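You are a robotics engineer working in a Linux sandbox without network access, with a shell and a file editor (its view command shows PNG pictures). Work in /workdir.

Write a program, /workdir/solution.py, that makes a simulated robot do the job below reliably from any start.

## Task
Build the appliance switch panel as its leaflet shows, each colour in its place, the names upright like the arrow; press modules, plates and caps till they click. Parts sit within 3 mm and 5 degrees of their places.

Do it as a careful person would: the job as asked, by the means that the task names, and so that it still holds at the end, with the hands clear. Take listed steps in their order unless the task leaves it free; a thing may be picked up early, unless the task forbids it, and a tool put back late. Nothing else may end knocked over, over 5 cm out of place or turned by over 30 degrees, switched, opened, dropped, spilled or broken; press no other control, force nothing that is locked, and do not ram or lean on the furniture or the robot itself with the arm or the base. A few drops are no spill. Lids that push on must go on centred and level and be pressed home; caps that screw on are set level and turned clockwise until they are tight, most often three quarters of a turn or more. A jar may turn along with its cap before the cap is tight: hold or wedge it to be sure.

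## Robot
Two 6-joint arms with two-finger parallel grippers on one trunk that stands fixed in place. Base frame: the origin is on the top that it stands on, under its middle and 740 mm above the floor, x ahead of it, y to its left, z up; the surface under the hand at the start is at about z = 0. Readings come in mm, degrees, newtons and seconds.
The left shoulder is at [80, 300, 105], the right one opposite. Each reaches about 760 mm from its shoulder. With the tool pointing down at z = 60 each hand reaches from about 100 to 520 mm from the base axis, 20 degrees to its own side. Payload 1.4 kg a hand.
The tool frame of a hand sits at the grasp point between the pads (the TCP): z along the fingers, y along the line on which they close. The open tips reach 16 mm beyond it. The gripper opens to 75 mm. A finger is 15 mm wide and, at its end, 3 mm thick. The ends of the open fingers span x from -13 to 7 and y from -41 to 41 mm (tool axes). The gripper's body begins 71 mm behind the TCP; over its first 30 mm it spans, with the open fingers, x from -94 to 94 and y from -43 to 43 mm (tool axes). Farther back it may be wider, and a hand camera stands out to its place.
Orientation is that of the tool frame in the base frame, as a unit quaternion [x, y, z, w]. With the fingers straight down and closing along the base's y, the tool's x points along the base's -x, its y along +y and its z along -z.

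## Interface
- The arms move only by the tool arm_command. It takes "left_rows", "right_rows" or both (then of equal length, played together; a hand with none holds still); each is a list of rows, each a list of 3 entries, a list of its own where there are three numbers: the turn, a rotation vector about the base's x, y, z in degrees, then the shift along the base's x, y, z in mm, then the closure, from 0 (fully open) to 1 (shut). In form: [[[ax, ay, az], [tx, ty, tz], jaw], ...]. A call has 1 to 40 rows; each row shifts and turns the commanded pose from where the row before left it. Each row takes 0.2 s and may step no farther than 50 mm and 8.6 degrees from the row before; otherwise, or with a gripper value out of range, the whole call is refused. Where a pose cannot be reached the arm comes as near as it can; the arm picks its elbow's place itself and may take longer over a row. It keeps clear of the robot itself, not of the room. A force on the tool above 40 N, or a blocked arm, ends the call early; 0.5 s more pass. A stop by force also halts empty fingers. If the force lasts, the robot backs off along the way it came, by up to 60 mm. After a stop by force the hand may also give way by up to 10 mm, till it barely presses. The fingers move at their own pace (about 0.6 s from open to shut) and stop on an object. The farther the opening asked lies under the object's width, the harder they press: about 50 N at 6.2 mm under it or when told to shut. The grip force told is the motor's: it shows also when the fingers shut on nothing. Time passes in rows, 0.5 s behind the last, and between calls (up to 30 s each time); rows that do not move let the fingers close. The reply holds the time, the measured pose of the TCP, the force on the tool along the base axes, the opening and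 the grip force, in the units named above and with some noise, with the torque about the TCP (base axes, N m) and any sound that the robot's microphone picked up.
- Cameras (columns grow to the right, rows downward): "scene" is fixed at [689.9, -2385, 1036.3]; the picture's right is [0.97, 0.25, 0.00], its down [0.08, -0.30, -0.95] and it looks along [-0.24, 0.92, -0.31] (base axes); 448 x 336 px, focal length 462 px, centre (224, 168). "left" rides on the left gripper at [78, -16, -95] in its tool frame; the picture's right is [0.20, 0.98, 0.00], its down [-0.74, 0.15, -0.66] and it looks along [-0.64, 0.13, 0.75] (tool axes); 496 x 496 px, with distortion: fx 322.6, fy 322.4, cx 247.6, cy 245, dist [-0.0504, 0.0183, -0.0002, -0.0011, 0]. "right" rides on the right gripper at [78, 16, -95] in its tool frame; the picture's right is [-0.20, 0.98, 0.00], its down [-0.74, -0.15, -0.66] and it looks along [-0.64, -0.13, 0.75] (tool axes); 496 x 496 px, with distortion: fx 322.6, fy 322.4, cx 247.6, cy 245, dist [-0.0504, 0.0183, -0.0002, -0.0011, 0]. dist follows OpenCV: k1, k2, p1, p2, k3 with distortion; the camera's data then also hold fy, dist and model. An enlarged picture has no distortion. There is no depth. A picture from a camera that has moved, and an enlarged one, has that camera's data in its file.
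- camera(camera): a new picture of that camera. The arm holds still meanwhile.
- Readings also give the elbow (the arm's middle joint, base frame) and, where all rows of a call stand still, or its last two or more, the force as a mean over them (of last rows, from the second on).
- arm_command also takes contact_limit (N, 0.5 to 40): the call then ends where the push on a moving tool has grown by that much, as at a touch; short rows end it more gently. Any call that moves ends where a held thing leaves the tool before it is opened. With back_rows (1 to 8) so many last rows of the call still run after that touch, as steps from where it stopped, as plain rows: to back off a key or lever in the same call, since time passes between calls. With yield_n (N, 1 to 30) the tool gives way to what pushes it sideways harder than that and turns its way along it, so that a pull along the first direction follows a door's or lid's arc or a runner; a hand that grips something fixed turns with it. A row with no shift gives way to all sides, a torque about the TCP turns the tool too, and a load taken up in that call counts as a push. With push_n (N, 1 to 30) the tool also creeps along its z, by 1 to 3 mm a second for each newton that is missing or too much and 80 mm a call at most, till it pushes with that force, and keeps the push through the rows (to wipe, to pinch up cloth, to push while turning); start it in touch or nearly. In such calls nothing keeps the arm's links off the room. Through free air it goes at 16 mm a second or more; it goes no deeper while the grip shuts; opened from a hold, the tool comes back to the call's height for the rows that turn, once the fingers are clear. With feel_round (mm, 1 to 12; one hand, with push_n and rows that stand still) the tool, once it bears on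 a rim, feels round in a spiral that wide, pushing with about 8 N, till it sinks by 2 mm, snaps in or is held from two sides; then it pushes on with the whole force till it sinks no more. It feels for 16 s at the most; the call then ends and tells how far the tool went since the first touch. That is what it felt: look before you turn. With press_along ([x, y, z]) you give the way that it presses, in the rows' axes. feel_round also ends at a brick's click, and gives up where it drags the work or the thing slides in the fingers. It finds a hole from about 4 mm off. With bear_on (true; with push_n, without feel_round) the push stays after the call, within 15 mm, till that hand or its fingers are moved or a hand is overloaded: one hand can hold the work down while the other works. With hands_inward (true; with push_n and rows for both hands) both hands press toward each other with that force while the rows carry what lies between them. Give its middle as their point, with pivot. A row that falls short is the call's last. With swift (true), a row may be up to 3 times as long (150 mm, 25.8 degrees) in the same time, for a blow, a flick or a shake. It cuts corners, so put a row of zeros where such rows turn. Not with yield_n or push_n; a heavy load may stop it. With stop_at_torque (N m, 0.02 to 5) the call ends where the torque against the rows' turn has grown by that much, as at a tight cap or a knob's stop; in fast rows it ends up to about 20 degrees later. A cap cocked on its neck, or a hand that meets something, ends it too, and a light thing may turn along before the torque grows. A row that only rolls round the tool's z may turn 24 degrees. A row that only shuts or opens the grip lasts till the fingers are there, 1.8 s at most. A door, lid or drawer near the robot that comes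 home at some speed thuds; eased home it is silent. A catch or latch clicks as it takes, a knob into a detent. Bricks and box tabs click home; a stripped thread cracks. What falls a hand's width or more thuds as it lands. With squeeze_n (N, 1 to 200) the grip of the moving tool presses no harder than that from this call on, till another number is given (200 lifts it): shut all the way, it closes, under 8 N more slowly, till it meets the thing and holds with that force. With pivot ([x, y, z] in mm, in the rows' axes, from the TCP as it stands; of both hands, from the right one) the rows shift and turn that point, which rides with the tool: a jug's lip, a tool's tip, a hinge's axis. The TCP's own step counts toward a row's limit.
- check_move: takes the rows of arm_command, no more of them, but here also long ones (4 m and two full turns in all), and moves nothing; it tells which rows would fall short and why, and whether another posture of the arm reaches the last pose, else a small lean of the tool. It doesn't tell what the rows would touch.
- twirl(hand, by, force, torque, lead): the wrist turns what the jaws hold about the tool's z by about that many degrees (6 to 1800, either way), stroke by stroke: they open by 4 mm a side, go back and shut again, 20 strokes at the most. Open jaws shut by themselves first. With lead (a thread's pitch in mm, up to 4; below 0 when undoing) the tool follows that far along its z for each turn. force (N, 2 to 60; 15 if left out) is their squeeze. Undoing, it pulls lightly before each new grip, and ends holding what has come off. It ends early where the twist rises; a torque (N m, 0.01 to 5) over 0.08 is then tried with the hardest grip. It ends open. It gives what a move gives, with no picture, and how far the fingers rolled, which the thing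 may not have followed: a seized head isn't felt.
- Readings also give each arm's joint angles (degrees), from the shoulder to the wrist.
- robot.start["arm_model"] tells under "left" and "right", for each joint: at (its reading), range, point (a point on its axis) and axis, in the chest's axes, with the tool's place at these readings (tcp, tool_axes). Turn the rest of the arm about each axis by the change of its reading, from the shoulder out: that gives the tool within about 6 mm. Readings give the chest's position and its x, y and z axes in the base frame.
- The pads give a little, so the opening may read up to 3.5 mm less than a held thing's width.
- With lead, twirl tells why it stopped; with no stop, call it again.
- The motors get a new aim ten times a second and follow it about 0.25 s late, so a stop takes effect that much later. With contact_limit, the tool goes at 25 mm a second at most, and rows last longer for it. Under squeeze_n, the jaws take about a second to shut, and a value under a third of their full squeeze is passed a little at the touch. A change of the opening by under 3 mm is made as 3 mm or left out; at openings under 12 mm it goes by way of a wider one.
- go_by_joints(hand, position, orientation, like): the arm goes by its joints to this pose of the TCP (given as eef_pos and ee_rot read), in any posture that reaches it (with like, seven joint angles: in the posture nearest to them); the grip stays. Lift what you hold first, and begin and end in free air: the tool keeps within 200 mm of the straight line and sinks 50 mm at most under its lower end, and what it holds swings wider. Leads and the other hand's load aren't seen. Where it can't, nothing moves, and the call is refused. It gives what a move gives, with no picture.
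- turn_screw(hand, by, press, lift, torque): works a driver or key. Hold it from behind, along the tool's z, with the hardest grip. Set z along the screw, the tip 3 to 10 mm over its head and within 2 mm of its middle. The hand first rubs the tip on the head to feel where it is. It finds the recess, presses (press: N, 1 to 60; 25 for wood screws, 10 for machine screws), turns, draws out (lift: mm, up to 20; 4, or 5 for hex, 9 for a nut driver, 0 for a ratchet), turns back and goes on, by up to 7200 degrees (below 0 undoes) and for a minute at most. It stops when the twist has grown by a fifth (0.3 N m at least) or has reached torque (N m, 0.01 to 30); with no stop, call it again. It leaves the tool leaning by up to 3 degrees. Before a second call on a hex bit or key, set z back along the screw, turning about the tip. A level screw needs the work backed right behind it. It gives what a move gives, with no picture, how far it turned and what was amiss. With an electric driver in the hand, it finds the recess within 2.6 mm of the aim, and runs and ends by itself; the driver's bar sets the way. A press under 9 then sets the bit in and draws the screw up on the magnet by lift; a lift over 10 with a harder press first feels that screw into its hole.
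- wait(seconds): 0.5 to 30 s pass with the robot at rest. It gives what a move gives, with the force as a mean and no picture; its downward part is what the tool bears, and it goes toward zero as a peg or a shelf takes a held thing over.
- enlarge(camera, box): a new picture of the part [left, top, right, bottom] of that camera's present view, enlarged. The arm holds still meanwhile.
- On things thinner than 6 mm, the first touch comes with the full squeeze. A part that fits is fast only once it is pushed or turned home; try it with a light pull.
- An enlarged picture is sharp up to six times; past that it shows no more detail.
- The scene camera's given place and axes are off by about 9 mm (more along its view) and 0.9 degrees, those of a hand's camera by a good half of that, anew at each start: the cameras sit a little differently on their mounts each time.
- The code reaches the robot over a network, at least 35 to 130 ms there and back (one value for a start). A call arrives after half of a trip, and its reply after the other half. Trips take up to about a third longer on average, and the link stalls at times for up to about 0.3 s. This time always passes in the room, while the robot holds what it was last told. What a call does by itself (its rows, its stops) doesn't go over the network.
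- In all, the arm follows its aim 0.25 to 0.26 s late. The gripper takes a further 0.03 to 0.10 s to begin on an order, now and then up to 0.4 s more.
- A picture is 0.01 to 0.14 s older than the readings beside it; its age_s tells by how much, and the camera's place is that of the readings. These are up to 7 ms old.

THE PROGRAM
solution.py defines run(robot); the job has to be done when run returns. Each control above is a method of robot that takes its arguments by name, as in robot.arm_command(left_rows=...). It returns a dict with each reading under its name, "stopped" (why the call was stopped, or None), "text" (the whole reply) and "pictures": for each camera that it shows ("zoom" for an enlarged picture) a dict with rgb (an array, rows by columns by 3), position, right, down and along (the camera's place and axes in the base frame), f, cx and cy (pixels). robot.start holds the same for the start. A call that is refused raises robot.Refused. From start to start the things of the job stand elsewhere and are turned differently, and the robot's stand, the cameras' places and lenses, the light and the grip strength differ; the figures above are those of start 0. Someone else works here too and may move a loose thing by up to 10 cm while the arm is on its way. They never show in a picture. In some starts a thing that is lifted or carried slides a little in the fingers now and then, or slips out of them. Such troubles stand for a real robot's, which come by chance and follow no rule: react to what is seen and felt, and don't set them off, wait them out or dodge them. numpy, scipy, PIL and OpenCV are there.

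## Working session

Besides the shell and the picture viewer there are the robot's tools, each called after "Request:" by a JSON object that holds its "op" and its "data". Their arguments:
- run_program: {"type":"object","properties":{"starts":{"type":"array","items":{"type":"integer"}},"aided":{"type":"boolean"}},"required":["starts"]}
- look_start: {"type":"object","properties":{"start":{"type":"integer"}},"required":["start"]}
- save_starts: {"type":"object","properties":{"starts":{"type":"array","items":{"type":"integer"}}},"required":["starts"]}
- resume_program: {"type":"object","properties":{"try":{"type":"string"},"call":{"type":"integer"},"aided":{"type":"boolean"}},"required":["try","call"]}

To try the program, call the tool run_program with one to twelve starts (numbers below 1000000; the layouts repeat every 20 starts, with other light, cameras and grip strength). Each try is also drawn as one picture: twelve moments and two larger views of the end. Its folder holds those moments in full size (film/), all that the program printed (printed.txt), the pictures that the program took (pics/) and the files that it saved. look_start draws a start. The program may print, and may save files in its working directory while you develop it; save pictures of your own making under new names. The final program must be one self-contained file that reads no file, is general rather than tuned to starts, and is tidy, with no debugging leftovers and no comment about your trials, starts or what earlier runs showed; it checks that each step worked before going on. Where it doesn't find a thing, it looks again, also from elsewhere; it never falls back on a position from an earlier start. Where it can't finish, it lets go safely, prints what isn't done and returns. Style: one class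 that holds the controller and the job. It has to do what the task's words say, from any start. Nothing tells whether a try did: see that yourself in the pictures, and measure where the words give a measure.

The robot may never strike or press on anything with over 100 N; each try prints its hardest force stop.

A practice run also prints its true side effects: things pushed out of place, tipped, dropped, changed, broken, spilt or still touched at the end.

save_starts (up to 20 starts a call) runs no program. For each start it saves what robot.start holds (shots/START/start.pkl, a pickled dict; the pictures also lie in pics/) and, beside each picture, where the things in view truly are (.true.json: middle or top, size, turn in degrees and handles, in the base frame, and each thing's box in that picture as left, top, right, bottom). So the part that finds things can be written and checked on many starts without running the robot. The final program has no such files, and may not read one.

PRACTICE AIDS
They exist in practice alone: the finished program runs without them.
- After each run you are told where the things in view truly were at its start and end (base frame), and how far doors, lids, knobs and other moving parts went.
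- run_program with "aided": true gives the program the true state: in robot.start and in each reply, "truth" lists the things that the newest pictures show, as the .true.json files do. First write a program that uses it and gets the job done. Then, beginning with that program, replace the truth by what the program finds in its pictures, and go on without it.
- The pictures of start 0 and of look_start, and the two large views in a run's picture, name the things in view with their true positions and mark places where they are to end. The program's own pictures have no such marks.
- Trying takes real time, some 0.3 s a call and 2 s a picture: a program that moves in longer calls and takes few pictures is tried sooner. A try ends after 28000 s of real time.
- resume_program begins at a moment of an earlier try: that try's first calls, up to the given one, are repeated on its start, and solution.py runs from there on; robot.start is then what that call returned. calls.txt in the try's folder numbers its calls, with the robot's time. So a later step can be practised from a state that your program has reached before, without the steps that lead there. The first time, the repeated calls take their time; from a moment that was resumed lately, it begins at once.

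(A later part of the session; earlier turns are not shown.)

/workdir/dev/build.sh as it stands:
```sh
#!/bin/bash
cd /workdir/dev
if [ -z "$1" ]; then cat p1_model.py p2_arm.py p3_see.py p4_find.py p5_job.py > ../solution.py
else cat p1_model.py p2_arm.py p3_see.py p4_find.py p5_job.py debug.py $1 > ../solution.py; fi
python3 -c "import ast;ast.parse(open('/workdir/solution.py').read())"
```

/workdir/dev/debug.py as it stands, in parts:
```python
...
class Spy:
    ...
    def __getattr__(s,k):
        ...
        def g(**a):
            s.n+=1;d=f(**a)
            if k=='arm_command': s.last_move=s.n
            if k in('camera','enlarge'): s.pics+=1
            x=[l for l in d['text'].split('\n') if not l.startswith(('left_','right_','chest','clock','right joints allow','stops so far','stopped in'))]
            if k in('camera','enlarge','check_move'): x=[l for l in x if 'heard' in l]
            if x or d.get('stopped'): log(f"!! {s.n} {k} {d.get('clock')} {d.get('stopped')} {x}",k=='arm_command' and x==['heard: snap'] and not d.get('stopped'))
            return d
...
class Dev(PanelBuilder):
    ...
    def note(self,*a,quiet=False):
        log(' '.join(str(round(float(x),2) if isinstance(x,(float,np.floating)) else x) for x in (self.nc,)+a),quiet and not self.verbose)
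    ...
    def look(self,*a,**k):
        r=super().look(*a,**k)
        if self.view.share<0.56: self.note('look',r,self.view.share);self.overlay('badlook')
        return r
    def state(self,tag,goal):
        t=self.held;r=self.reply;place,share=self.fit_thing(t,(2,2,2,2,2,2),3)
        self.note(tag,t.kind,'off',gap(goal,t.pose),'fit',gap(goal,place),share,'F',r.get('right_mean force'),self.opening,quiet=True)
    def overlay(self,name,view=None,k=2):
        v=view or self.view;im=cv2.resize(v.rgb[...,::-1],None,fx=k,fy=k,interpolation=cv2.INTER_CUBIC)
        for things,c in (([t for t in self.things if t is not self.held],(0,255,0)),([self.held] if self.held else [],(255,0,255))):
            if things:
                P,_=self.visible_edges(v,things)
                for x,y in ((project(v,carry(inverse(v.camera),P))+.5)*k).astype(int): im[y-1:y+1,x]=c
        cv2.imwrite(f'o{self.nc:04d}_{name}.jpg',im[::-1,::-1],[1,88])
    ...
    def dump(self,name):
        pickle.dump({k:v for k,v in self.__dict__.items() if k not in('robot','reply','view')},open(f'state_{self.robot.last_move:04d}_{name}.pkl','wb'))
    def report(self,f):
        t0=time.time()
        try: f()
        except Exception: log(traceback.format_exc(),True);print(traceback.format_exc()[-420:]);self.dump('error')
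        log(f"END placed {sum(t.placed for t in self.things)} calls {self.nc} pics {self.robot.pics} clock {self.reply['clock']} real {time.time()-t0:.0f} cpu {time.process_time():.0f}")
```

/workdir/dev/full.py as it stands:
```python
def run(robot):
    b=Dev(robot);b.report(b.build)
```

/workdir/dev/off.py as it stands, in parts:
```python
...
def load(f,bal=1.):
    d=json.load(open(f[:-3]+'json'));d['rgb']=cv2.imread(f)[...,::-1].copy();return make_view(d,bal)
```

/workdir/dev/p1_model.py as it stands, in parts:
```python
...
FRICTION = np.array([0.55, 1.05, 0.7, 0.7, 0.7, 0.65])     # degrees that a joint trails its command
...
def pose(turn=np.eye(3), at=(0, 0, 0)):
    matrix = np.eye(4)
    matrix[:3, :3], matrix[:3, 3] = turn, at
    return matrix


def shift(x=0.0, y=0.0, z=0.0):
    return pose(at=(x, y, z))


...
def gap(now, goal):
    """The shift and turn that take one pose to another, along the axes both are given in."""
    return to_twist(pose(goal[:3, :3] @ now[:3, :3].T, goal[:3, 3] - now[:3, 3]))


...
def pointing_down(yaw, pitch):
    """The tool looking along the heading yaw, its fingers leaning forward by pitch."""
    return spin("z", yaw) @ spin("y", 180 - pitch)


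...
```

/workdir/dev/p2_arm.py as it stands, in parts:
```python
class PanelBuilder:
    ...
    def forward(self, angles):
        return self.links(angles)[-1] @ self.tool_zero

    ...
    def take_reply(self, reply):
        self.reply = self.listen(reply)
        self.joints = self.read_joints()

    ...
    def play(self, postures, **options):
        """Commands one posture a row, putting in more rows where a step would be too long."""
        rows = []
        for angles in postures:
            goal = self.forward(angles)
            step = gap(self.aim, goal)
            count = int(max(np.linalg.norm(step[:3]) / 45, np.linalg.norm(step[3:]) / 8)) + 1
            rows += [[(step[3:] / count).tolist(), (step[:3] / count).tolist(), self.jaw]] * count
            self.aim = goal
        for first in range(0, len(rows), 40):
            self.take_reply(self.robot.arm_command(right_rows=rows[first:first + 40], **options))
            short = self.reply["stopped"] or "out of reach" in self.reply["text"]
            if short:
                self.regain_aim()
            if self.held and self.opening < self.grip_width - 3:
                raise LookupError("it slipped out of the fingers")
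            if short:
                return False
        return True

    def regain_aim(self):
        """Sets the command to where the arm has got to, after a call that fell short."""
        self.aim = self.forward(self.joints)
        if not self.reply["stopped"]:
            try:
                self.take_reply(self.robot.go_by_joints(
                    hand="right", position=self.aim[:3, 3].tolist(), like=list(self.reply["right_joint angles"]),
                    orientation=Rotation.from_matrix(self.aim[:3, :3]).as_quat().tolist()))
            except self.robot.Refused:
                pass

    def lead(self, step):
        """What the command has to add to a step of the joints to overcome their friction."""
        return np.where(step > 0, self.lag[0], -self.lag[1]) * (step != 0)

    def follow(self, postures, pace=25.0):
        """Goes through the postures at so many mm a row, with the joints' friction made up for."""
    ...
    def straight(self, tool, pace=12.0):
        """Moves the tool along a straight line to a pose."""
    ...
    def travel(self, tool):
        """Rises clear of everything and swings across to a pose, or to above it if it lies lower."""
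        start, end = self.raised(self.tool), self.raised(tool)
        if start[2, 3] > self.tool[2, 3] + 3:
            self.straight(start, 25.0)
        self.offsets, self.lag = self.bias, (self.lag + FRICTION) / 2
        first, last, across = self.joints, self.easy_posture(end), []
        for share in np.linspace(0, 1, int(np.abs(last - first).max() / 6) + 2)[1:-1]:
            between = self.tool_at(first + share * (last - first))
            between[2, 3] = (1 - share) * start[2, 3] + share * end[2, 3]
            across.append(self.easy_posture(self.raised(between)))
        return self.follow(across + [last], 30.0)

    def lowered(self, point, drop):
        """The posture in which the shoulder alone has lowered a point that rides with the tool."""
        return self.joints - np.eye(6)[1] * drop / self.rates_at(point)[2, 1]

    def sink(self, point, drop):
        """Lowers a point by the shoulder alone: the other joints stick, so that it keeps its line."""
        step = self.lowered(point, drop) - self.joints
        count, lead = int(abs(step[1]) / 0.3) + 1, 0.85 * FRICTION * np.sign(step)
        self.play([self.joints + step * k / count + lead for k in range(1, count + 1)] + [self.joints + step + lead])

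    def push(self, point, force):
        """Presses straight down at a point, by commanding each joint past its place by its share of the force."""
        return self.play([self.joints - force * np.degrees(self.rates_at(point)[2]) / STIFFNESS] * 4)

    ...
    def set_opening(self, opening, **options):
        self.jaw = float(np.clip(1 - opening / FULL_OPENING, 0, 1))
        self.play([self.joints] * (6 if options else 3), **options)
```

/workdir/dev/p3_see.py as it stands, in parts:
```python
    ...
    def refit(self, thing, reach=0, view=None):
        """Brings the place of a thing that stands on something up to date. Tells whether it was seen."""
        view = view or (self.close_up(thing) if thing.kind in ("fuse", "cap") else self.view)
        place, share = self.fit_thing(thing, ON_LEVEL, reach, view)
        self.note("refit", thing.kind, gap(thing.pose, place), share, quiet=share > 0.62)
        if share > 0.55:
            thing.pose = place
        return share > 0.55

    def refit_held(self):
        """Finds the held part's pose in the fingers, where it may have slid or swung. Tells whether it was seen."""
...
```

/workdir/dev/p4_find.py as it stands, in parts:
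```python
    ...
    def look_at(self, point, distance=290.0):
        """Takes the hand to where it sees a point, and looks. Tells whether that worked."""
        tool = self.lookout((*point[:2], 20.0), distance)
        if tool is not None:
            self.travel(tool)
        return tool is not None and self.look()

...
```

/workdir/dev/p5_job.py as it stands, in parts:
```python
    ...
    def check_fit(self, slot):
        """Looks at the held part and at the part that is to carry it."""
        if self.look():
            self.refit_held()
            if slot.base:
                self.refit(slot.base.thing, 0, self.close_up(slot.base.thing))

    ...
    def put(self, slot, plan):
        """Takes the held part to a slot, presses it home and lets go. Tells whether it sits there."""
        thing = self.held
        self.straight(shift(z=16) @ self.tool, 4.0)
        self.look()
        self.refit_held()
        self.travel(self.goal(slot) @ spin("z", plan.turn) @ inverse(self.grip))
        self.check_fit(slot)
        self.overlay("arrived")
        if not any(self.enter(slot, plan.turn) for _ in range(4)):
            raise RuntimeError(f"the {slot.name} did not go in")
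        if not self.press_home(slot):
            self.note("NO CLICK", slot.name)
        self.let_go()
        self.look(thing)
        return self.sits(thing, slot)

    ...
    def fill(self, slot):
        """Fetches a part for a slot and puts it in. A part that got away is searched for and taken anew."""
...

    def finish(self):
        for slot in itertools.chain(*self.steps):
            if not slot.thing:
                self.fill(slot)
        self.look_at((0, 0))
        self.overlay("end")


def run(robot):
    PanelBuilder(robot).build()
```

```bash
cd /workdir/dev && python3 - <<'EOF'
s=open('p2_arm.py').read()
old=s[s.index('    def regain_aim(self):'):s.index('    def lead(self, step):')]
new='''    def anchor(self):
        """Commands the present aim outright, so that the rows that follow start from a known pose."""
        try:
            self.take_reply(self.robot.go_by_joints(
                hand="right", position=self.aim[:3, 3].tolist(), like=list(self.reply["right_joint angles"]),
                orientation=Rotation.from_matrix(self.aim[:3, :3]).as_quat().tolist()))
        except self.robot.Refused:
            pass

'''
s=s.replace(old,new)
s=s.replace('''            if short:
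                self.regain_aim()
''','''            if short:
                self.aim = self.forward(self.joints)
            if short and not self.reply["stopped"]:
                self.anchor()
''')
s=s.replace('''        return self.follow(across + [last], 30.0)
''','''        self.follow(across + [last], 30.0)
        self.anchor()
''')
old=s[s.index('        step = self.lowered(point, drop) - self.joints\n'):s.index('    def push(self')]
new='''        goal = self.lowered(point, drop)
        for effort in (0.85, 1.25, 1.65):
            step = np.eye(6)[1] * (goal - self.joints)
            if step[1] * np.sign(drop) < 0.3:
                break
            count, lead = int(abs(step[1]) / 0.3) + 1, effort * FRICTION * np.sign(step)
            self.play([self.joints + step * min(1.0, k / count) + lead for k in range(1, count + 2)])

'''
s=s.replace(old,new)
open('p2_arm.py','w').write(s)

s=open('p5_job.py').read()
s=s.replace('''        self.look()
        self.state("pressed", slot.place)
''','''        self.note("pressed", self.reply.get("right_mean force"), gap(slot.place, self.tool @ self.grip), quiet=True)
''')
s=s.replace('''        self.straight(shift(z=16) @ self.tool, 4.0)
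        self.look()
        self.refit_held()
''','''        self.straight(shift(z=16) @ self.tool, 4.0)
''')
open('p5_job.py','w').write(s)

s=open('p3_see.py').read()
s=s.replace("quiet=share > 0.62)","quiet=share > 0.55 or not self.steps or not any(other.placed for other in self.things))")
open('p3_see.py','w').write(s)

s=open('debug.py').read()
s=s.replace("            if k=='arm_command': s.last_move=s.n","            if k in('arm_command','go_by_joints'): s.last_move=s.n")
s=s.replace("    def report(self,f):",'''    def finish(self):
        for slot in itertools.chain(*self.steps):
            if slot.thing or slot.base and not slot.base.thing: continue
            try: self.fill(slot)
            except RuntimeError as e:
                self.note('FAILED',e);self.dump('failed')
                if self.held:
                    t=self.held;self.travel(shift(100,-220,60)@pointing_down(0,0));self.straight(shift(100,-220,60)@pointing_down(0,0));self.held=None;self.set_opening(75)
                    self.things=[o for o in self.things if o is not t]
                self.fails=getattr(self,'fails',0)+1
                if self.fails>2: raise
        self.look_at((0,0));self.overlay('end')
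    def report(self,f):''')
open('debug.py','w').write(s)
EOF
./build.sh full.py; cd ..; python3 - <<'EOF'
import pickle
s=pickle.load(open('/workdir/shots/0/start.pkl','rb'));print(s['arm_model']['right']['range'])
EOF
```

```text
[[-148.0, 173.0], [-88.0, 118.0], [0.0, 0.0], [2.0, 175.0], [-88.0, 88.0], [2.0, 178.0], [-118.0, 118.0]]
```

Request:
{"op": "run_program", "data": {"starts": [200,203,207,209,211,214,216,219]}}

```text
start 200: the program ran to its end; ended at 1818 s after 1219 calls; force stops 0; side effects: none; picture: runs/026_start200/film.png
truly, at the start (base frame, mm): grid frame middle [219.0, -14.0, 24.0], turned -45.0 degrees; grid frame middle [158.0, -75.0, 24.0], turned -45.0 degrees; front plate middle [622.0, -417.0, 26.0], turned -45.0 degrees; front plate middle [561.0, -478.0, 26.0], turned -45.0 degrees; red switch module middle [495.0, -537.0, 31.0], turned -45.0 degrees; fuse holder middle [184.0, -226.0, 31.0], turned -45.0 degrees; yellow switch module middle [410.0, -453.0, 31.0], turned -45.0 degrees; fuse holder middle [141.0, -184.0, 31.0], turned -45.0 degrees; green switch module middle [537.0, -580.0, 31.0], turned -45.0 degrees; fuse holder middle [99.0, -141.0, 31.0], turned -45.0 degrees; blue switch module middle [453.0, -495.0, 31.0], turned -45.0 degrees; fuse holder middle [57.0, -99.0, 31.0], turned -45.0 degrees; tiled switch panel middle [357.0, -279.0, 42.0], turned -45.0 degrees; switch panel leaflet middle [536.0, -90.0, 133.0], turned -48.0 degrees; switch kit board middle [357.0, -279.0, 13.0], turned -45.0 degrees
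truly, at the end (base frame, mm): grid frame middle [385.0, -251.0, 70.0], turned -45.0 degrees; grid frame middle [329.0, -308.0, 70.0], turned -45.0 degrees; red three amp fuse middle [285.0, -118.0, 28.0], turned -45.0 degrees; front plate middle [386.0, -251.0, 79.0], turned -45.0 degrees; front plate middle [329.0, -308.0, 80.0], turned -46.0 degrees; red switch module middle [355.0, -222.0, 71.0], turned -45.0 degrees; fuse holder middle [319.0, -298.0, 70.0], turned -45.0 degrees; fuse cap middle [359.0, -337.0, 97.0], turned -47.0 degrees; yellow switch module middle [375.0, -242.0, 70.0], turned -45.0 degrees; fuse holder middle [358.0, -338.0, 70.0], turned -45.0 degrees; fuse cap middle [319.0, -298.0, 97.0], turned -44.0 degrees; green switch module middle [395.0, -261.0, 71.0], turned -45.0 degrees; fuse holder middle [299.0, -278.0, 71.0], turned -45.0 degrees; fuse cap middle [339.0, -317.0, 97.0], turned -47.0 degrees; blue switch module middle [415.0, -281.0, 70.0], turned -45.0 degrees; fuse holder middle [338.0, -318.0, 70.0], turned -45.0 degrees
  0.24] 0.18
601 refit holder [-0.24  2.32  0.    0.    0.   -0.12] 0.43
647 refit holder [-0.01  0.12 -0.   -0.   -0.    1.  ] 0.32
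650 FAILED no part within reach was found for the holder 1
673 refit frame [ 0.    0.8  -0.   -0.    0.    0.73] 0.46
!! 720 arm_command 1044.4 stopped in row 5 (right hand): the held thing left the tool; the commanded pose is now the measured one []
720 SLIPPED plate 2 [282.   3.  63.]
727 found plate None [290.   5.  20.   0.  -0.  -1.]
752 refit frame [ 0.03  0.18 -0.   -0.   -0.    0.08] 0.24
772 sits plate 2 [-2.56  0.39  0.98 -0.24 -0.65 -0.74] 0.62
772 MISSED plate 2 [ -3. -40.  74.  -0.  -1.  -1.]
883 FAILED no part within reach was found for the plate 2
908 refit holder [ 0.11 -0.06 -0.   -0.   -0.   -0.26] 0.47
912 refit holder [ 0.15 -0.05  0.   -0.   -0.   -0.26] 0.46
953 refit holder [ 0.07 -0.78  0.    0.   -0.   -0.27] 0.48
955 look True 0.55
957 refit holder [ 0.14 -0.73  0.    0.    0.    0.63] 0.43
958 look True 0.55
960 look True 0.54
961 look True 0.55
963 look True 0.55
965 look True 0.54
967 look True 0.55
969 look True 0.54
971 look True 0.54
973 look True 0.55
975 look True 0.55
977 look True 0.55
979 look True 0.55
981 look True 0.54
984 look True 0.52
991 look True 0.55
992 sits red fuse 3 [-0.16 -1.32  0.58 -0.03  0.07 -0.01] 0.87
992 refit fuse [-0.16 -0.47 -0.    0.   -0.    0.  ] 0.45
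1020 refit holder [-0.21 -0.05 -0.   -0.   -0.   -0.14] 0.49
1022 look True 0.56
1024 refit holder [ 0.23 -0.07  0.   -0.   -0.   -0.08] 0.42
1025 look True 0.56
1032 look True 0.56
1034 look True 0.55
1036 look True 0.55
1038 look True 0.55
1040 look True 0.54
1042 look True 0.55
1045 look True 0.54
1051 look True 0.56
1080 refit holder [ 0.21 -0.06  0.   -0.   -0.   -0.22] 0.42
1084 refit holder [-0.09 -0.02  0.   -0.   -0.   -0.04] 0.37
1087 look True 0.55
1088 look True 0.55
1090 look True 0.54
1093 look True 0.54
1131 refit holder [ 0.4  -0.81  0.    0.    0.    0.47] 0.39
1133 look True 0.56
1135 refit holder [ 0.19 -0.64  0.   -0.   -0.    1.52] 0.36
1136 look True 0.56
1139 look True 0.56
1141 look True 0.55
1144 look True 0.55
1182 refit holder [ 0.12 -0.13  0.    0.    0.   -0.69] 0.45
1184 look True 0.54
1186 refit holder [-0.41  0.03 -0.   -0.   -0.   -0.31] 0.31
1187 look True 0.55
1189 look True 0.55
1190 look True 0.55
1192 look True 0.54
1194 look True 0.55
1196 look True 0.55
1198 look True 0.55
1200 look True 0.55
1203 look True 0.53
END placed 16 calls 1219 pics 522 clock 1817.9 real 2727 cpu 512

start 203: the program ran to its end; ended at 1500 s after 1214 calls; force stops 0; side effects: none; picture: runs/026_start203/film.png
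truly, at the start (base frame, mm): grid frame middle [219.0, -14.0, 24.0], turned -45.0 degrees; grid frame middle [158.0, -75.0, 24.0], turned -45.0 degrees; front plate middle [622.0, -417.0, 26.0], turned -45.0 degrees; front plate middle [561.0, -478.0, 26.0], turned -45.0 degrees; red switch module middle [495.0, -537.0, 31.0], turned -45.0 degrees; fuse holder middle [184.0, -226.0, 31.0], turned -45.0 degrees; fuse cap middle [457.0, -410.0, 20.0], turned -45.0 degrees; yellow switch module middle [410.0, -453.0, 31.0], turned -45.0 degrees; fuse holder middle [141.0, -184.0, 31.0], turned -45.0 degrees; fuse cap middle [487.0, -380.0, 20.0], turned -45.0 degrees; green switch module middle [537.0, -580.0, 31.0], turned -45.0 degrees; fuse holder middle [99.0, -141.0, 31.0], turned -45.0 degrees; blue switch module middle [453.0, -495.0, 31.0], turned -45.0 degrees; fuse holder middle [57.0, -99.0, 31.0], turned -45.0 degrees; switch panel leaflet middle [500.0, -54.0, 133.0], turned -45.0 degrees; tiled switch panel middle [357.0, -279.0, 42.0], turned -45.0 degrees
truly, at the end (base frame, mm): grid frame middle [385.0, -251.0, 70.0], turned -45.0 degrees; grid frame middle [329.0, -308.0, 70.0], turned -45.0 degrees; front plate middle [385.0, -251.0, 80.0], turned -46.0 degrees; front plate middle [329.0, -308.0, 79.0], turned -46.0 degrees; red switch module middle [356.0, -222.0, 70.0], turned -46.0 degrees; fuse holder middle [184.0, -226.0, 31.0], turned -45.0 degrees; fuse cap middle [359.0, -337.0, 97.0], turned -44.0 degrees; yellow switch module middle [375.0, -241.0, 71.0], turned -45.0 degrees; fuse holder middle [339.0, -318.0, 70.0], turned -45.0 degrees; fuse cap middle [319.0, -298.0, 97.0], turned -47.0 degrees; green switch module middle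 [358.0, -337.0, 70.0], turned -45.0 degrees; fuse holder middle [299.0, -278.0, 70.0], turned -46.0 degrees; fuse cap middle [339.0, -317.0, 97.0], turned -45.0 degrees; blue switch module middle [415.0, -281.0, 70.0], turned -45.0 degrees; fuse holder middle [319.0, -298.0, 70.0], turned -46.0 degrees; fuse cap middle [299.0, -278.0, 97.0], turned -45.0 degrees
!! 79 arm_command 152.5 None ["right hand out of reach, approached as far as the arm can: row 23 (row 23: the arm would meet the robot's body; short by 9.0 mm and 2.0 degrees)"]
229 found switch yellow [160. -85.  12.  -0.   0.  -0.]
233 refit switch [ 0.59 -1.73  0.   -0.   -0.   -0.16] 0.44
234 refit switch [-1.65  0.56 -0.   -0.   -0.   -0.14] 0.44
241 refit switch [ 1.2  -0.87 -0.    0.    0.   -3.03] 0.35
245 found switch red [281. -85.  12.   0.  -0.  -0.]
250 refit switch [ 0.11 -1.02 -0.   -0.   -0.    0.61] 0.38
260 refit switch [ 0.37  2.04  0.   -0.   -0.    2.51] 0.48
261 refit switch [-0.28  2.76  0.   -0.   -0.    1.72] 0.43
267 refit switch [ 1.53  1.92  0.   -0.   -0.   -0.01] 0.51
268 refit switch [ 0.38 -0.44 -0.    0.    0.   -0.28] 0.4
269 refit switch [ 1.39  1.14  0.   -0.   -0.    0.23] 0.42
274 refit switch [ 0.16 -1.48 -0.    0.   -0.   -0.05] 0.44
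275 refit switch [ 0.09 -1.91 -0.   -0.   -0.   -0.45] 0.46
295 refit switch [ 0.61 -0.04 -0.    0.    0.    0.57] 0.35
298 FAILED no part within reach was found for the green switch 3
470 NO CLICK holder 4
668 held [-4.01 -0.09 -0.36 -0.49  1.85  0.23] 0.59 0.83 51.0
670 held [ 3.09  0.02  0.08  0.14  0.84 -0.12] 0.78 0.59 51.0
838 FAILED the black fuse 4 did not go in
END placed 18 calls 1214 pics 556 clock 1500.0 real 2403 cpu 341

start 207: the program ran to its end; ended at 1007 s after 836 calls; force stops 0; side effects: none; picture: runs/026_start207/film.png
truly, at the start (base frame, mm): grid frame middle [219.0, -14.0, 24.0], turned -45.0 degrees; grid frame middle [158.0, -75.0, 24.0], turned -45.0 degrees; front plate middle [622.0, -417.0, 26.0], turned -45.0 degrees; front plate middle [561.0, -478.0, 26.0], turned -45.0 degrees; red switch module middle [495.0, -537.0, 31.0], turned -45.0 degrees; fuse holder middle [184.0, -226.0, 31.0], turned -45.0 degrees; yellow switch module middle [410.0, -453.0, 31.0], turned -45.0 degrees; fuse holder middle [141.0, -184.0, 31.0], turned -45.0 degrees; green switch module middle [537.0, -580.0, 31.0], turned -45.0 degrees; fuse holder middle [99.0, -141.0, 31.0], turned -45.0 degrees; blue switch module middle [453.0, -495.0, 31.0], turned -45.0 degrees; fuse holder middle [57.0, -99.0, 31.0], turned -45.0 degrees; fuse cap middle [548.0, -319.0, 20.0], turned -45.0 degrees; tiled switch panel middle [357.0, -279.0, 42.0], turned -45.0 degrees; switch kit board middle [357.0, -279.0, 13.0], turned -45.0 degrees; switch panel leaflet middle [560.0, -94.0, 133.0], turned -45.0 degrees
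truly, at the end (base frame, mm): grid frame middle [354.0, -234.0, 70.0], turned -41.0 degrees; grid frame middle [302.0, -295.0, 70.0], turned -40.0 degrees; red three amp fuse middle [258.0, -143.0, 28.0], turned -45.0 degrees; black five amp fuse middle [233.0, -168.0, 28.0], turned -45.0 degrees; red three amp fuse middle [284.0, -117.0, 28.0], turned -45.0 degrees; black five amp fuse middle [309.0, -92.0, 28.0], turned -45.0 degrees; front plate middle [295.0, -537.0, 6.0], turned -41.0 degrees; front plate middle [271.0, -497.0, 16.0], turned -38.0 degrees; red switch module middle [322.0, -206.0, 71.0], turned -41.0 degrees; fuse holder middle [292.0, -286.0, 70.0], turned -40.0 degrees; yellow switch module middle [344.0, -225.0, 70.0], turned -41.0 degrees; fuse holder middle [334.0, -322.0, 70.0], turned -40.0 degrees; green switch module middle [365.0, -243.0, 71.0], turned -41.0 degrees; fuse holder middle [270.0, -268.0, 71.0], turned -40.0 degrees; blue switch module middle [386.0, -261.0, 71.0], turned -41.0 degrees; fuse holder middle [313.0, -304.0, 71.0], turned -40.0 degrees
.46
675 refit plate [-7.05 -1.34 -0.   -0.   -0.    0.2 ] 0.54
675    align False
675 MISSED plate 2 [285.   5.  20.   0.  -0.  -0.]
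680 found plate None [284.   4.  20.   0.  -0.   0.]
690 look False 0.0
690    align False
690 MISSED plate 2 [ 140. -226.   -0.    0.   -0.    4.]
695 found plate None [ 139. -226.    0.   -0.   -0.    4.]
730 look False 0.43
732 look False 0.42
733 look False 0.42
734 look False 0.42
734    align False
736 look False 0.4
737 look False 0.41
738 look False 0.41
738    align False
740 look True 0.45
740 refit frame [ 0.3  -0.02  0.   -0.    0.    0.9 ] 0.22
741 look False 0.43
742 look False 0.43
742    align False
744 look False 0.42
745 look False 0.41
746 look False 0.41
746    align False
746 FAILED the plate 2 did not go in
756 look False 0.38
756 MISSED black fuse 4 [-165.   -9.   15.    0.    0.    0.]
759 look False 0.34
762 look False 0.44
765 look True 0.54
766 found fuse black [-165.   -8.   15.   -0.    0.    0.]
770 look False 0.42
770 MISSED black fuse 4 [-165.  100.   15.    0.    0.    0.]
773 look False 0.4
776 look False 0.36
779 look True 0.53
780 found fuse black [-165.  100.   15.   -0.    0.    0.]
784 look False 0.38
784 MISSED black fuse 4 [-165.   -8.   15.   -0.    0.    0.]
787 look False 0.36
790 look False 0.44
793 look True 0.53
794 found fuse black [-165.   -8.   15.   -0.    0.    0.]
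798 look False 0.41
798 MISSED black fuse 4 [-165.  100.   15.   -0.    0.    0.]
801 look False 0.39
804 look False 0.36
807 look True 0.53
808 found fuse black [-165.  100.   15.   -0.    0.    0.]
812 look False 0.38
812 MISSED black fuse 4 [-165.   -8.   15.   -0.    0.    0.]
815 look False 0.36
818 look False 0.44
821 look True 0.52
822 found fuse black [-165.   -9.   15.    0.    0.    0.]
826 look False 0.41
826 MISSED black fuse 4 [-165.  100.   15.   -0.    0.    0.]
829 look False 0.39
832 look False 0.36
835 look True 0.54
836 found fuse black [-165.  100.   15.   -0.    0.    0.]
836 FAILED the black fuse 4 kept getting away
ack (most recent call last):
  File "solution.py", line 1479, in report
    try: f()
         ~^^
  File "solution.py", line 1392, in build
    self.finish()
    ~~~~~~~~~~~^^
  File "solution.py", line 1468, in finish
    try: self.fill(slot)
         ~~~~~~~~~^^^^^^
  File "solution.py", line 1383, in fill
    raise RuntimeError(f"the {slot.name} kept getting away")
RuntimeError: the black fuse 4 kept getting away

END placed 10 calls 836 pics 355 clock 1005.8 real 1800 cpu 249

start 209: the program ran to its end; ended at 1252 s after 1100 calls; force stops 0; side effects: none; picture: runs/026_start209/film.png
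truly, at the start (base frame, mm): grid frame middle [219.0, -14.0, 24.0], turned -45.0 degrees; grid frame middle [158.0, -75.0, 24.0], turned -45.0 degrees; front plate middle [622.0, -417.0, 26.0], turned -45.0 degrees; front plate middle [561.0, -478.0, 26.0], turned -45.0 degrees; red switch module middle [495.0, -537.0, 31.0], turned -45.0 degrees; yellow switch module middle [410.0, -453.0, 31.0], turned -45.0 degrees; green switch module middle [537.0, -580.0, 31.0], turned -45.0 degrees; blue switch module middle [453.0, -495.0, 31.0], turned -45.0 degrees; fuse holder middle [57.0, -99.0, 31.0], turned -45.0 degrees; switch panel leaflet middle [481.0, -27.0, 133.0], turned -48.0 degrees; tiled switch panel middle [357.0, -279.0, 42.0], turned -45.0 degrees; switch kit board middle [357.0, -279.0, 13.0], turned -45.0 degrees
truly, at the end (base frame, mm): grid frame middle [385.0, -251.0, 70.0], turned -45.0 degrees; grid frame middle [329.0, -308.0, 70.0], turned -45.0 degrees; front plate middle [263.0, -497.0, 6.0], turned -46.0 degrees; front plate middle [329.0, -308.0, 79.0], turned -45.0 degrees; red switch module middle [356.0, -221.0, 71.0], turned -45.0 degrees; fuse holder middle [299.0, -278.0, 70.0], turned -45.0 degrees; fuse cap middle [339.0, -318.0, 97.0], turned -41.0 degrees; yellow switch module middle [376.0, -241.0, 71.0], turned -45.0 degrees; fuse holder middle [359.0, -338.0, 70.0], turned -45.0 degrees; fuse cap middle [359.0, -337.0, 97.0], turned -44.0 degrees; green switch module middle [395.0, -262.0, 70.0], turned -45.0 degrees; fuse holder middle [319.0, -298.0, 70.0], turned -44.0 degrees; fuse cap middle [319.0, -298.0, 97.0], turned -41.0 degrees; blue switch module middle [415.0, -281.0, 70.0], turned -45.0 degrees; fuse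 holder middle [338.0, -318.0, 70.0], turned -45.0 degrees; fuse cap middle [299.0, -278.0, 97.0], turned -44.0 degrees
383 refit holder [-0.56  0.36  0.   -0.   -0.    0.79] 0.38
460 held [-0.16 -0.05  0.02 -0.02  0.32 -0.01] 0.58 0.55 41.2
470 held [-0.03 -0.88  0.04 -0.38  0.24  0.38] 0.58 0.61 41.2
482 held [-0.01  0.83  0.05  0.34 -0.18 -0.44] 0.59 0.58 40.9
486 held [-0.02  0.03  0.05  0.01 -0.08  0.01] 0.6 0.59 40.9
501 sits holder 2 [-1.29  0.03  1.52 -0.66  1.97  0.93] 0.81
578 refit frame [-0.31  0.34 -0.    0.   -0.    0.57] 0.38
596 refit frame [ 0.1  -0.99  0.    0.    0.   -0.56] 0.42
610 refit frame [-0.5   0.27  0.   -0.    0.    0.51] 0.43
622 refit frame [-0.75  0.6   0.   -0.    0.    0.55] 0.46
638 FAILED the plate 1 did not go in
665 refit frame [ 0. -0. -0. -0. -0.  0.] 0.0
684 look True 0.53
761 refit holder [-0.53 -0.69 -0.    0.    0.   -0.38] 0.51
765 refit holder [ 0.55 -0.06  0.   -0.    0.    0.03] 0.43
790 sits red fuse 3 [ 1.05 -1.33  0.66 -0.05  0.16 -0.03] 0.89
790 refit fuse [ 0.31 -0.34  0.    0.    0.   -0.  ] 0.27
942 sits cap 4 [ 1.65  0.32  0.26  0.14  0.2  -0.  ] 0.83
942 refit cap [ 0.31 -0.05 -0.    0.   -0.    0.  ] 0.42
970 refit holder [-0.67 -0.74 -0.    0.   -0.   -0.11] 0.51
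974 refit holder [ 0.23 -0.24  0.    0.    0.    0.11] 0.43
995 sits cap 3 [ 1.76 -0.05 -0.05  0.07  0.18  0.01] 0.84
995 refit cap [ 0.35  0.22  0.   -0.    0.   -0.  ] 0.37
END placed 19 calls 1100 pics 498 clock 1251.5 real 2215 cpu 234

start 211: the program ran to its end; ended at 1219 s after 1073 calls; force stops 0; side effects: none; picture: runs/026_start211/film.png
truly, at the start (base frame, mm): grid frame middle [219.0, -14.0, 24.0], turned -45.0 degrees; grid frame middle [158.0, -75.0, 24.0], turned -45.0 degrees; front plate middle [622.0, -417.0, 26.0], turned -45.0 degrees; front plate middle [561.0, -478.0, 26.0], turned -45.0 degrees; red switch module middle [495.0, -537.0, 31.0], turned -45.0 degrees; fuse holder middle [184.0, -226.0, 31.0], turned -45.0 degrees; yellow switch module middle [410.0, -453.0, 31.0], turned -45.0 degrees; fuse holder middle [141.0, -184.0, 31.0], turned -45.0 degrees; green switch module middle [537.0, -580.0, 31.0], turned -45.0 degrees; fuse holder middle [99.0, -141.0, 31.0], turned -45.0 degrees; blue switch module middle [453.0, -495.0, 31.0], turned -45.0 degrees; fuse holder middle [57.0, -99.0, 31.0], turned -45.0 degrees; tiled switch panel middle [357.0, -279.0, 42.0], turned -45.0 degrees; switch kit board middle [357.0, -279.0, 13.0], turned -45.0 degrees; switch panel leaflet middle [559.0, -108.0, 133.0], turned -48.0 degrees
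truly, at the end (base frame, mm): grid frame middle [329.0, -308.0, 70.0], turned -45.0 degrees; grid frame middle [385.0, -251.0, 70.0], turned -45.0 degrees; front plate middle [386.0, -251.0, 80.0], turned -46.0 degrees; front plate middle [329.0, -308.0, 81.0], turned -45.0 degrees; red switch module middle [356.0, -222.0, 71.0], turned -46.0 degrees; fuse holder middle [319.0, -298.0, 70.0], turned -44.0 degrees; fuse cap middle [359.0, -337.0, 97.0], turned -45.0 degrees; yellow switch module middle [375.0, -242.0, 70.0], turned -45.0 degrees; fuse holder middle [359.0, -337.0, 70.0], turned -44.0 degrees; fuse cap middle [319.0, -298.0, 97.0], turned -44.0 degrees; green switch module middle [395.0, -261.0, 71.0], turned -44.0 degrees; fuse holder middle [299.0, -278.0, 70.0], turned -44.0 degrees; fuse cap middle [339.0, -317.0, 97.0], turned -45.0 degrees; blue switch module middle [415.0, -281.0, 70.0], turned -44.0 degrees; fuse holder middle [339.0, -318.0, 70.0], turned -44.0 degrees; fuse cap middle [299.0, -278.0, 97.0], turned -44.0 degrees
224 sits green switch 3 [-0.4  -0.02  1.42 -1.5   1.17  1.06] 0.73
224 refit switch [ 0.39  0.24 -0.   -0.    0.   -0.74] 0.42
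382 sits holder 4 [ 0.52  0.31  1.75 -0.22 -0.31  0.44] 0.81
429 sits holder 3 [ 0.31  0.24  1.25 -0.26  0.08  0.93] 0.8
531 sits holder 1 [ 0.79  0.19  1.87 -0.58 -0.18  0.33] 0.77
557 refit frame [ 0.   -0.03  0.   -0.    0.   -0.04] 0.54
612 refit frame [-0.  0. -0. -0. -0.  0.] 0.0
!! 627 arm_command 750.0 None ['heard: pop']
634 sits plate 2 [-0.27  0.18  1.52 -0.21 -0.03  0.01] 0.82
END placed 20 calls 1073 pics 481 clock 1218.8 real 2182 cpu 226

start 214: the program ran to its end; ended at 1251 s after 1077 calls; force stops 0; side effects: none; picture: runs/026_start214/film.png
truly, at the start (base frame, mm): grid frame middle [219.0, -14.0, 24.0], turned -45.0 degrees; grid frame middle [158.0, -75.0, 24.0], turned -45.0 degrees; front plate middle [622.0, -417.0, 26.0], turned -45.0 degrees; front plate middle [561.0, -478.0, 26.0], turned -45.0 degrees; red switch module middle [495.0, -537.0, 31.0], turned -45.0 degrees; fuse holder middle [184.0, -226.0, 31.0], turned -45.0 degrees; fuse cap middle [457.0, -410.0, 20.0], turned -45.0 degrees; yellow switch module middle [410.0, -453.0, 31.0], turned -45.0 degrees; fuse holder middle [141.0, -184.0, 31.0], turned -45.0 degrees; fuse cap middle [487.0, -380.0, 20.0], turned -45.0 degrees; green switch module middle [537.0, -580.0, 31.0], turned -45.0 degrees; fuse holder middle [99.0, -141.0, 31.0], turned -45.0 degrees; fuse cap middle [518.0, -349.0, 20.0], turned -45.0 degrees; blue switch module middle [453.0, -495.0, 31.0], turned -45.0 degrees; fuse holder middle [57.0, -99.0, 31.0], turned -45.0 degrees; fuse cap middle [548.0, -319.0, 20.0], turned -45.0 degrees
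truly, at the end (base frame, mm): grid frame middle [329.0, -308.0, 70.0], turned -45.0 degrees; grid frame middle [385.0, -251.0, 70.0], turned -45.0 degrees; front plate middle [386.0, -251.0, 79.0], turned -45.0 degrees; front plate middle [329.0, -308.0, 79.0], turned -45.0 degrees; red switch module middle [355.0, -222.0, 71.0], turned -45.0 degrees; fuse holder middle [299.0, -278.0, 70.0], turned -45.0 degrees; fuse cap middle [339.0, -317.0, 97.0], turned -45.0 degrees; yellow switch module middle [375.0, -241.0, 70.0], turned -45.0 degrees; fuse holder middle [359.0, -337.0, 70.0], turned -44.0 degrees; fuse cap middle [359.0, -337.0, 97.0], turned -46.0 degrees; green switch module middle [395.0, -261.0, 70.0], turned -45.0 degrees; fuse holder middle [319.0, -298.0, 70.0], turned -44.0 degrees; fuse cap middle [319.0, -298.0, 97.0], turned -48.0 degrees; blue switch module middle [415.0, -281.0, 71.0], turned -44.0 degrees; fuse holder middle [339.0, -318.0, 70.0], turned -44.0 degrees; fuse cap middle [299.0, -278.0, 97.0], turned -45.0 degrees
123 sits frame 2 [-1.    0.16  1.23 -0.11  0.09 -0.04] 0.76
373 sits holder 4 [-0.02 -0.18  1.22 -0.69  1.58  0.87] 0.78
373 refit holder [ 0.34  0.14  0.   -0.    0.    0.47] 0.42
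482 refit holder [ 6.52 -3.19  0.    0.    0.   -0.86] 0.15
482    align False
482 MISSED holder 1 [-160.  -85.   12.    0.    0.   -0.]
487 found holder None [-224.  -89.   12.   -0.   -0.   -2.]
533 sits holder 1 [ 0.37  0.34  1.37 -0.36 -0.14  0.07] 0.78
693 refit fuse [0.47 0.32 0.   0.   0.   0.  ] 0.33
874 refit holder [ 0.08 -0.    0.   -0.   -0.   -0.09] 0.54
END placed 20 calls 1077 pics 483 clock 1251.0 real 2164 cpu 230

start 216: the program ran to its end; ended at 1216 s after 1062 calls; force stops 0; side effects: none; picture: runs/026_start216/film.png
truly, at the start (base frame, mm): grid frame middle [219.0, -14.0, 24.0], turned -45.0 degrees; grid frame middle [158.0, -75.0, 24.0], turned -45.0 degrees; front plate middle [622.0, -417.0, 26.0], turned -45.0 degrees; front plate middle [561.0, -478.0, 26.0], turned -45.0 degrees; red switch module middle [495.0, -537.0, 31.0], turned -45.0 degrees; fuse holder middle [184.0, -226.0, 31.0], turned -45.0 degrees; yellow switch module middle [410.0, -453.0, 31.0], turned -45.0 degrees; fuse holder middle [141.0, -184.0, 31.0], turned -45.0 degrees; green switch module middle [537.0, -580.0, 31.0], turned -45.0 degrees; fuse holder middle [99.0, -141.0, 31.0], turned -45.0 degrees; blue switch module middle [453.0, -495.0, 31.0], turned -45.0 degrees; fuse holder middle [57.0, -99.0, 31.0], turned -45.0 degrees; switch panel leaflet middle [494.0, -60.0, 133.0], turned -45.0 degrees; tiled switch panel middle [357.0, -279.0, 42.0], turned -45.0 degrees; switch kit board middle [357.0, -279.0, 13.0], turned -45.0 degrees
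truly, at the end (base frame, mm): grid frame middle [329.0, -308.0, 70.0], turned -45.0 degrees; grid frame middle [385.0, -251.0, 70.0], turned -45.0 degrees; front plate middle [385.0, -251.0, 79.0], turned -46.0 degrees; front plate middle [329.0, -307.0, 79.0], turned -46.0 degrees; red switch module middle [355.0, -222.0, 71.0], turned -46.0 degrees; fuse holder middle [339.0, -317.0, 70.0], turned -45.0 degrees; fuse cap middle [359.0, -337.0, 97.0], turned -44.0 degrees; yellow switch module middle [375.0, -241.0, 70.0], turned -44.0 degrees; fuse holder middle [358.0, -337.0, 70.0], turned -45.0 degrees; fuse cap middle [339.0, -317.0, 97.0], turned -43.0 degrees; green switch module middle [395.0, -261.0, 71.0], turned -45.0 degrees; fuse holder middle [299.0, -278.0, 70.0], turned -45.0 degrees; fuse cap middle [319.0, -298.0, 97.0], turned -45.0 degrees; blue switch module middle [415.0, -281.0, 70.0], turned -45.0 degrees; fuse holder middle [319.0, -298.0, 70.0], turned -45.0 degrees; fuse cap middle [299.0, -278.0, 97.0], turned -44.0 degrees
345 refit switch [ 0.77  0.4   0.   -0.    0.    0.45] 0.49
END placed 20 calls 1062 pics 484 clock 1215.6 real 2110 cpu 227

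start 219: the program ran to its end; ended at 1221 s after 1082 calls; force stops 0; side effects: none; picture: runs/026_start219/film.png
truly, at the start (base frame, mm): grid frame middle [219.0, -14.0, 24.0], turned -45.0 degrees; grid frame middle [158.0, -75.0, 24.0], turned -45.0 degrees; front plate middle [622.0, -417.0, 26.0], turned -45.0 degrees; front plate middle [561.0, -478.0, 26.0], turned -45.0 degrees; red switch module middle [495.0, -537.0, 31.0], turned -45.0 degrees; fuse holder middle [184.0, -226.0, 31.0], turned -45.0 degrees; fuse cap middle [457.0, -410.0, 20.0], turned -45.0 degrees; yellow switch module middle [410.0, -453.0, 31.0], turned -45.0 degrees; fuse holder middle [141.0, -184.0, 31.0], turned -45.0 degrees; fuse cap middle [487.0, -380.0, 20.0], turned -45.0 degrees; green switch module middle [537.0, -580.0, 31.0], turned -45.0 degrees; fuse holder middle [99.0, -141.0, 31.0], turned -45.0 degrees; fuse cap middle [518.0, -349.0, 20.0], turned -45.0 degrees; blue switch module middle [453.0, -495.0, 31.0], turned -45.0 degrees; fuse holder middle [57.0, -99.0, 31.0], turned -45.0 degrees; fuse cap middle [548.0, -319.0, 20.0], turned -45.0 degrees
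truly, at the end (base frame, mm): grid frame middle [385.0, -251.0, 70.0], turned -45.0 degrees; grid frame middle [329.0, -308.0, 70.0], turned -45.0 degrees; front plate middle [386.0, -251.0, 79.0], turned -46.0 degrees; front plate middle [329.0, -308.0, 79.0], turned -45.0 degrees; red switch module middle [356.0, -221.0, 70.0], turned -45.0 degrees; fuse holder middle [299.0, -278.0, 70.0], turned -45.0 degrees; fuse cap middle [359.0, -337.0, 97.0], turned -45.0 degrees; yellow switch module middle [376.0, -241.0, 71.0], turned -45.0 degrees; fuse holder middle [359.0, -337.0, 70.0], turned -45.0 degrees; fuse cap middle [319.0, -298.0, 97.0], turned -46.0 degrees; green switch module middle [395.0, -261.0, 71.0], turned -45.0 degrees; fuse holder middle [319.0, -298.0, 70.0], turned -45.0 degrees; fuse cap middle [339.0, -317.0, 97.0], turned -43.0 degrees; blue switch module middle [415.0, -281.0, 70.0], turned -45.0 degrees; fuse holder middle [339.0, -317.0, 70.0], turned -45.0 degrees; fuse cap middle [299.0, -278.0, 97.0], turned -45.0 degrees
END placed 20 calls 1082 pics 492 clock 1220.9 real 2113 cpu 234
```

```bash
cd /workdir; grep -v "nudge\|seen\|inspect" runs/026_start207/log.txt | awk '$1>=505 || $2>=505' | head -75 | cut -c1-190; ls runs/026_start207/o0[56]* | xargs -n1 basename | tr '\n' ' '
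```

```text
7 labels [np.float64(0.41), np.float64(0.0), np.float64(0.38), np.float64(0.0)]
15 refit cap [-0.95 -0.07 -0.   -0.    0.   -0.01] 0.86
15 found cap None [162. -22.  12.  -0.  -0.  -0.]
16 refit cap [-0.75  0.04 -0.    0.   -0.   -0.01] 0.86
16 found cap None [162.  21.  12.   0.  -0.  -0.]
17 refit switch [-0.82  0.04 -0.    0.   -0.   -0.07] 0.83
17 name yellow [0.21 0.01]
17 found switch yellow [159. -85.  12.   0.  -0.  -0.]
18 refit cap [-0.85  0.16 -0.    0.    0.   -0.02] 0.85
18 found cap None [162.  64.  12.   0.   0.  -0.]
19 refit plate [ 0.03 -0.06  0.    0.   -0.    0.2 ] 0.89
19 found plate None [285.  90.  20.   0.  -0.   0.]
20 refit cap [-0.94 -0.02 -0.    0.   -0.   -0.02] 0.87
20 found cap None [162. 107.  12.   0.  -0.  -0.]
21 refit plate [-1.63 -0.05 -0.    0.   -0.    0.12] 0.89
21 found plate None [284.   4.  20.   0.  -0.   0.]
22 refit switch [-0.82  0.18 -0.   -0.   -0.    0.07] 0.83
22 name blue [0.49 0.01]
22 found switch blue [219. -85.  12.   0.  -0.  -0.]
23 refit switch [-0.8   0.25 -0.    0.   -0.   -0.35] 0.86
23 name red [0.4  0.01]
23 found switch red [278. -85.  12.   0.  -0.  -0.]
30 refit frame [-0.12  0.51  0.    0.    0.   -0.05] 0.89
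30 found frame None [-286.   91.   20.    0.    0.   -0.]
30 refit frame [ 0.01 -0.    0.    0.   -0.    0.  ] 0.84
30 found frame None [-285.    4.   20.    0.   -0.   -0.]
31 refit fuse [0.16 0.43 0.   0.   0.   0.  ] 0.86
31 found fuse black [-165.   -9.   15.    0.    0.    0.]
32 refit fuse [0.19 0.61 0.   0.   0.   0.  ] 0.9
32 found fuse red [-165.   28.   15.    0.    0.    0.]
33 refit fuse [0.18 0.85 0.   0.   0.   0.  ] 0.91
33 found fuse red [-165.   64.   15.    0.    0.    0.]
34 refit fuse [0.16 1.09 0.   0.   0.   0.  ] 0.86
34 found fuse black [-165.  100.   15.    0.    0.    0.]
38 refit holder [ 0.52  0.06 -0.    0.   -0.   -0.01] 0.75
38 found holder None [-220.  -85.   12.    0.   -0.   -0.]
39 refit holder [0.13 0.05 0.   0.   0.   0.21] 0.77
39 found holder None [-340.  -85.   12.    0.   -0.    0.]
40 refit holder [-0.   -0.07  0.    0.    0.   -0.14] 0.74
40 found holder None [-160.  -85.   12.    0.    0.    0.]
41 refit holder [0.29 0.02 0.   0.   0.   0.1 ] 0.71
41 found holder None [-280.  -85.   12.    0.    0.    0.]
48 refit switch [ 0.28 -0.06 -0.    0.   -0.   -0.02] 0.84
48 name green [0.42 0.01]
48 found switch green [339. -85.  12.   0.  -0.  -0.]
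48 kit ['blue switch 4', 'green switch 3', 'yellow switch 2', 'red switch 1', 'black fuse 4', 'red fuse 3', 'black fuse 2', 'red fuse 1'] []
49 part frame 1 [-286.   91.   20.    0.    0.   -0.] [ -0.   0. -17.   0.   0.   0.] 16 0
52 refit frame [ 0.07 -0.43  0.   -0.   -0.    0.11] 0.78
54 refit frame [ 0.41 -0.37 -0.    0.   -0.   -0.1 ] 0.8
54    align True 0 [-1.55  1.88  0.32  0.19  0.29 -0.14] 0.77
56 refit frame [ 0.19 -0.18  0.   -0.   -0.   -0.02] 0.81
64    align True 4 [-0.04 -0.02  0.09  0.   -0.02  0.52] 0.76
66 closed 51.2 36.5 [ 0.08  0.17  0.02  0.02 -0.1  -0.12] 0.77
71 held [ 0.25  0.02  0.01 -0.49  0.06 -0.04] 0.71 0.77 51.2
73 held [-0.38 -0.09 -0.   -0.07  0.2  -0.08] 0.71 0.71 51.2
76    align True 1 [ 1.1   0.2   1.18  0.42 -0.39 -0.09] 0.81
79    align True 1 [ 0.37 -0.33  0.75  0.53 -0.04 -0.23] 0.81
79 held [ 0.04 -0.    0.05 -0.07 -0.16 -0.02] 0.76 0.71 51.2
81 sunk frame off [-0.34 -0.07  0.8  -1.24  0.31  0.16] fit [-0.35  0.01  1.03 -0.48  0.3   0.18] 0.72 F None 51.2
81 pressed None [-0.34 -0.07  0.8  -1.24  0.31  0.16]
87 sits frame 1 [-0.25  0.25  0.33 -0.17  0.27  0.19] 0.69
87 refit frame [-0.11  0.23  0.   -0.    0.    0.26] 0.68
88 part frame 2 [-285.    4.   20.    0.   -0.   -0.] [ -0.   0. -17.   0.   0.   0.] 16 0
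92 refit frame [ 0.01 -0.24  0.   -0.   -0.    0.13] 0.78
94 refit frame [-0.1  -0.12  0.   -0.   -0.    0.07] 0.8
96    align True 1 [-0.26  0.02  1.53 -0.01  0.03  0.05] 0.73
98 refit frame [ 0.36 -0.25  0.   -0.   -0.   -0.21] 0.8
104    align True 3 [ 0.26  0.01 -0.47 -0.24  0.15 -0.02] 0.69
106 closed 51.2 36.6 [ 0.05  0.28 -0.01  0.02 -0.22  0.06] 0.78
111 held [ 0.33  0.01 -0.11 -0.51  0.15 -0.05] 0.69 0.78 51.2
113 held [-0.41 -0.03 -0.03  0.05 -0.23  0.07] 0.67 0.69 51.2
116    align True 1 [-0.86  1.47 -0.3   0.02  0.28  0.34] 0.76
123    align True 3 [-0.17 -0.17  1.06 -0.56 -0.01 -0.31] 0.78
123 held [ 0.15 -0.05 -0.08 -0.01  0.04 -0.04] 0.7 0.67 51.2
125 sunk frame off [-0.19 -0.07  0.79 -0.11  0.58  0.2 ] fit [-0.2  -0.02  0.91  0.21 -0.17  0.22] 0.72 F None 51.2
o0504_hover.jpg o0518_sits.jpg o0536_closed.jpg o0542_arrived.jpg o0552_hover.jpg o0568_sits.jpg o0597_closed.jpg o0602_arrived.jpg o0602_badlook.jpg o0604_badlook.jpg o0605_badlook.jpg o0606_badlook.jpg o0608_badlook.jpg o0609_badlook.jpg o0610_badlook.jpg o0612_badlook.jpg o0613_badlook.jpg o0614_badlook.jpg o0616_badlook.jpg o0617_badlook.jpg o0618_badlook.jpg o0632_badlook.jpg o0638_badlook.jpg o0638_lost.jpg o0642_search.jpg o0646_search.jpg o0650_search.jpg o0654_search.jpg o0657_search.jpg o0660_search.jpg o0663_search.jpg o0675_badlook.jpg o0675_lost.jpg o0679_search.jpg o0690_badlook.jpg o0690_lost.jpg o0694_search.jpg 
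```

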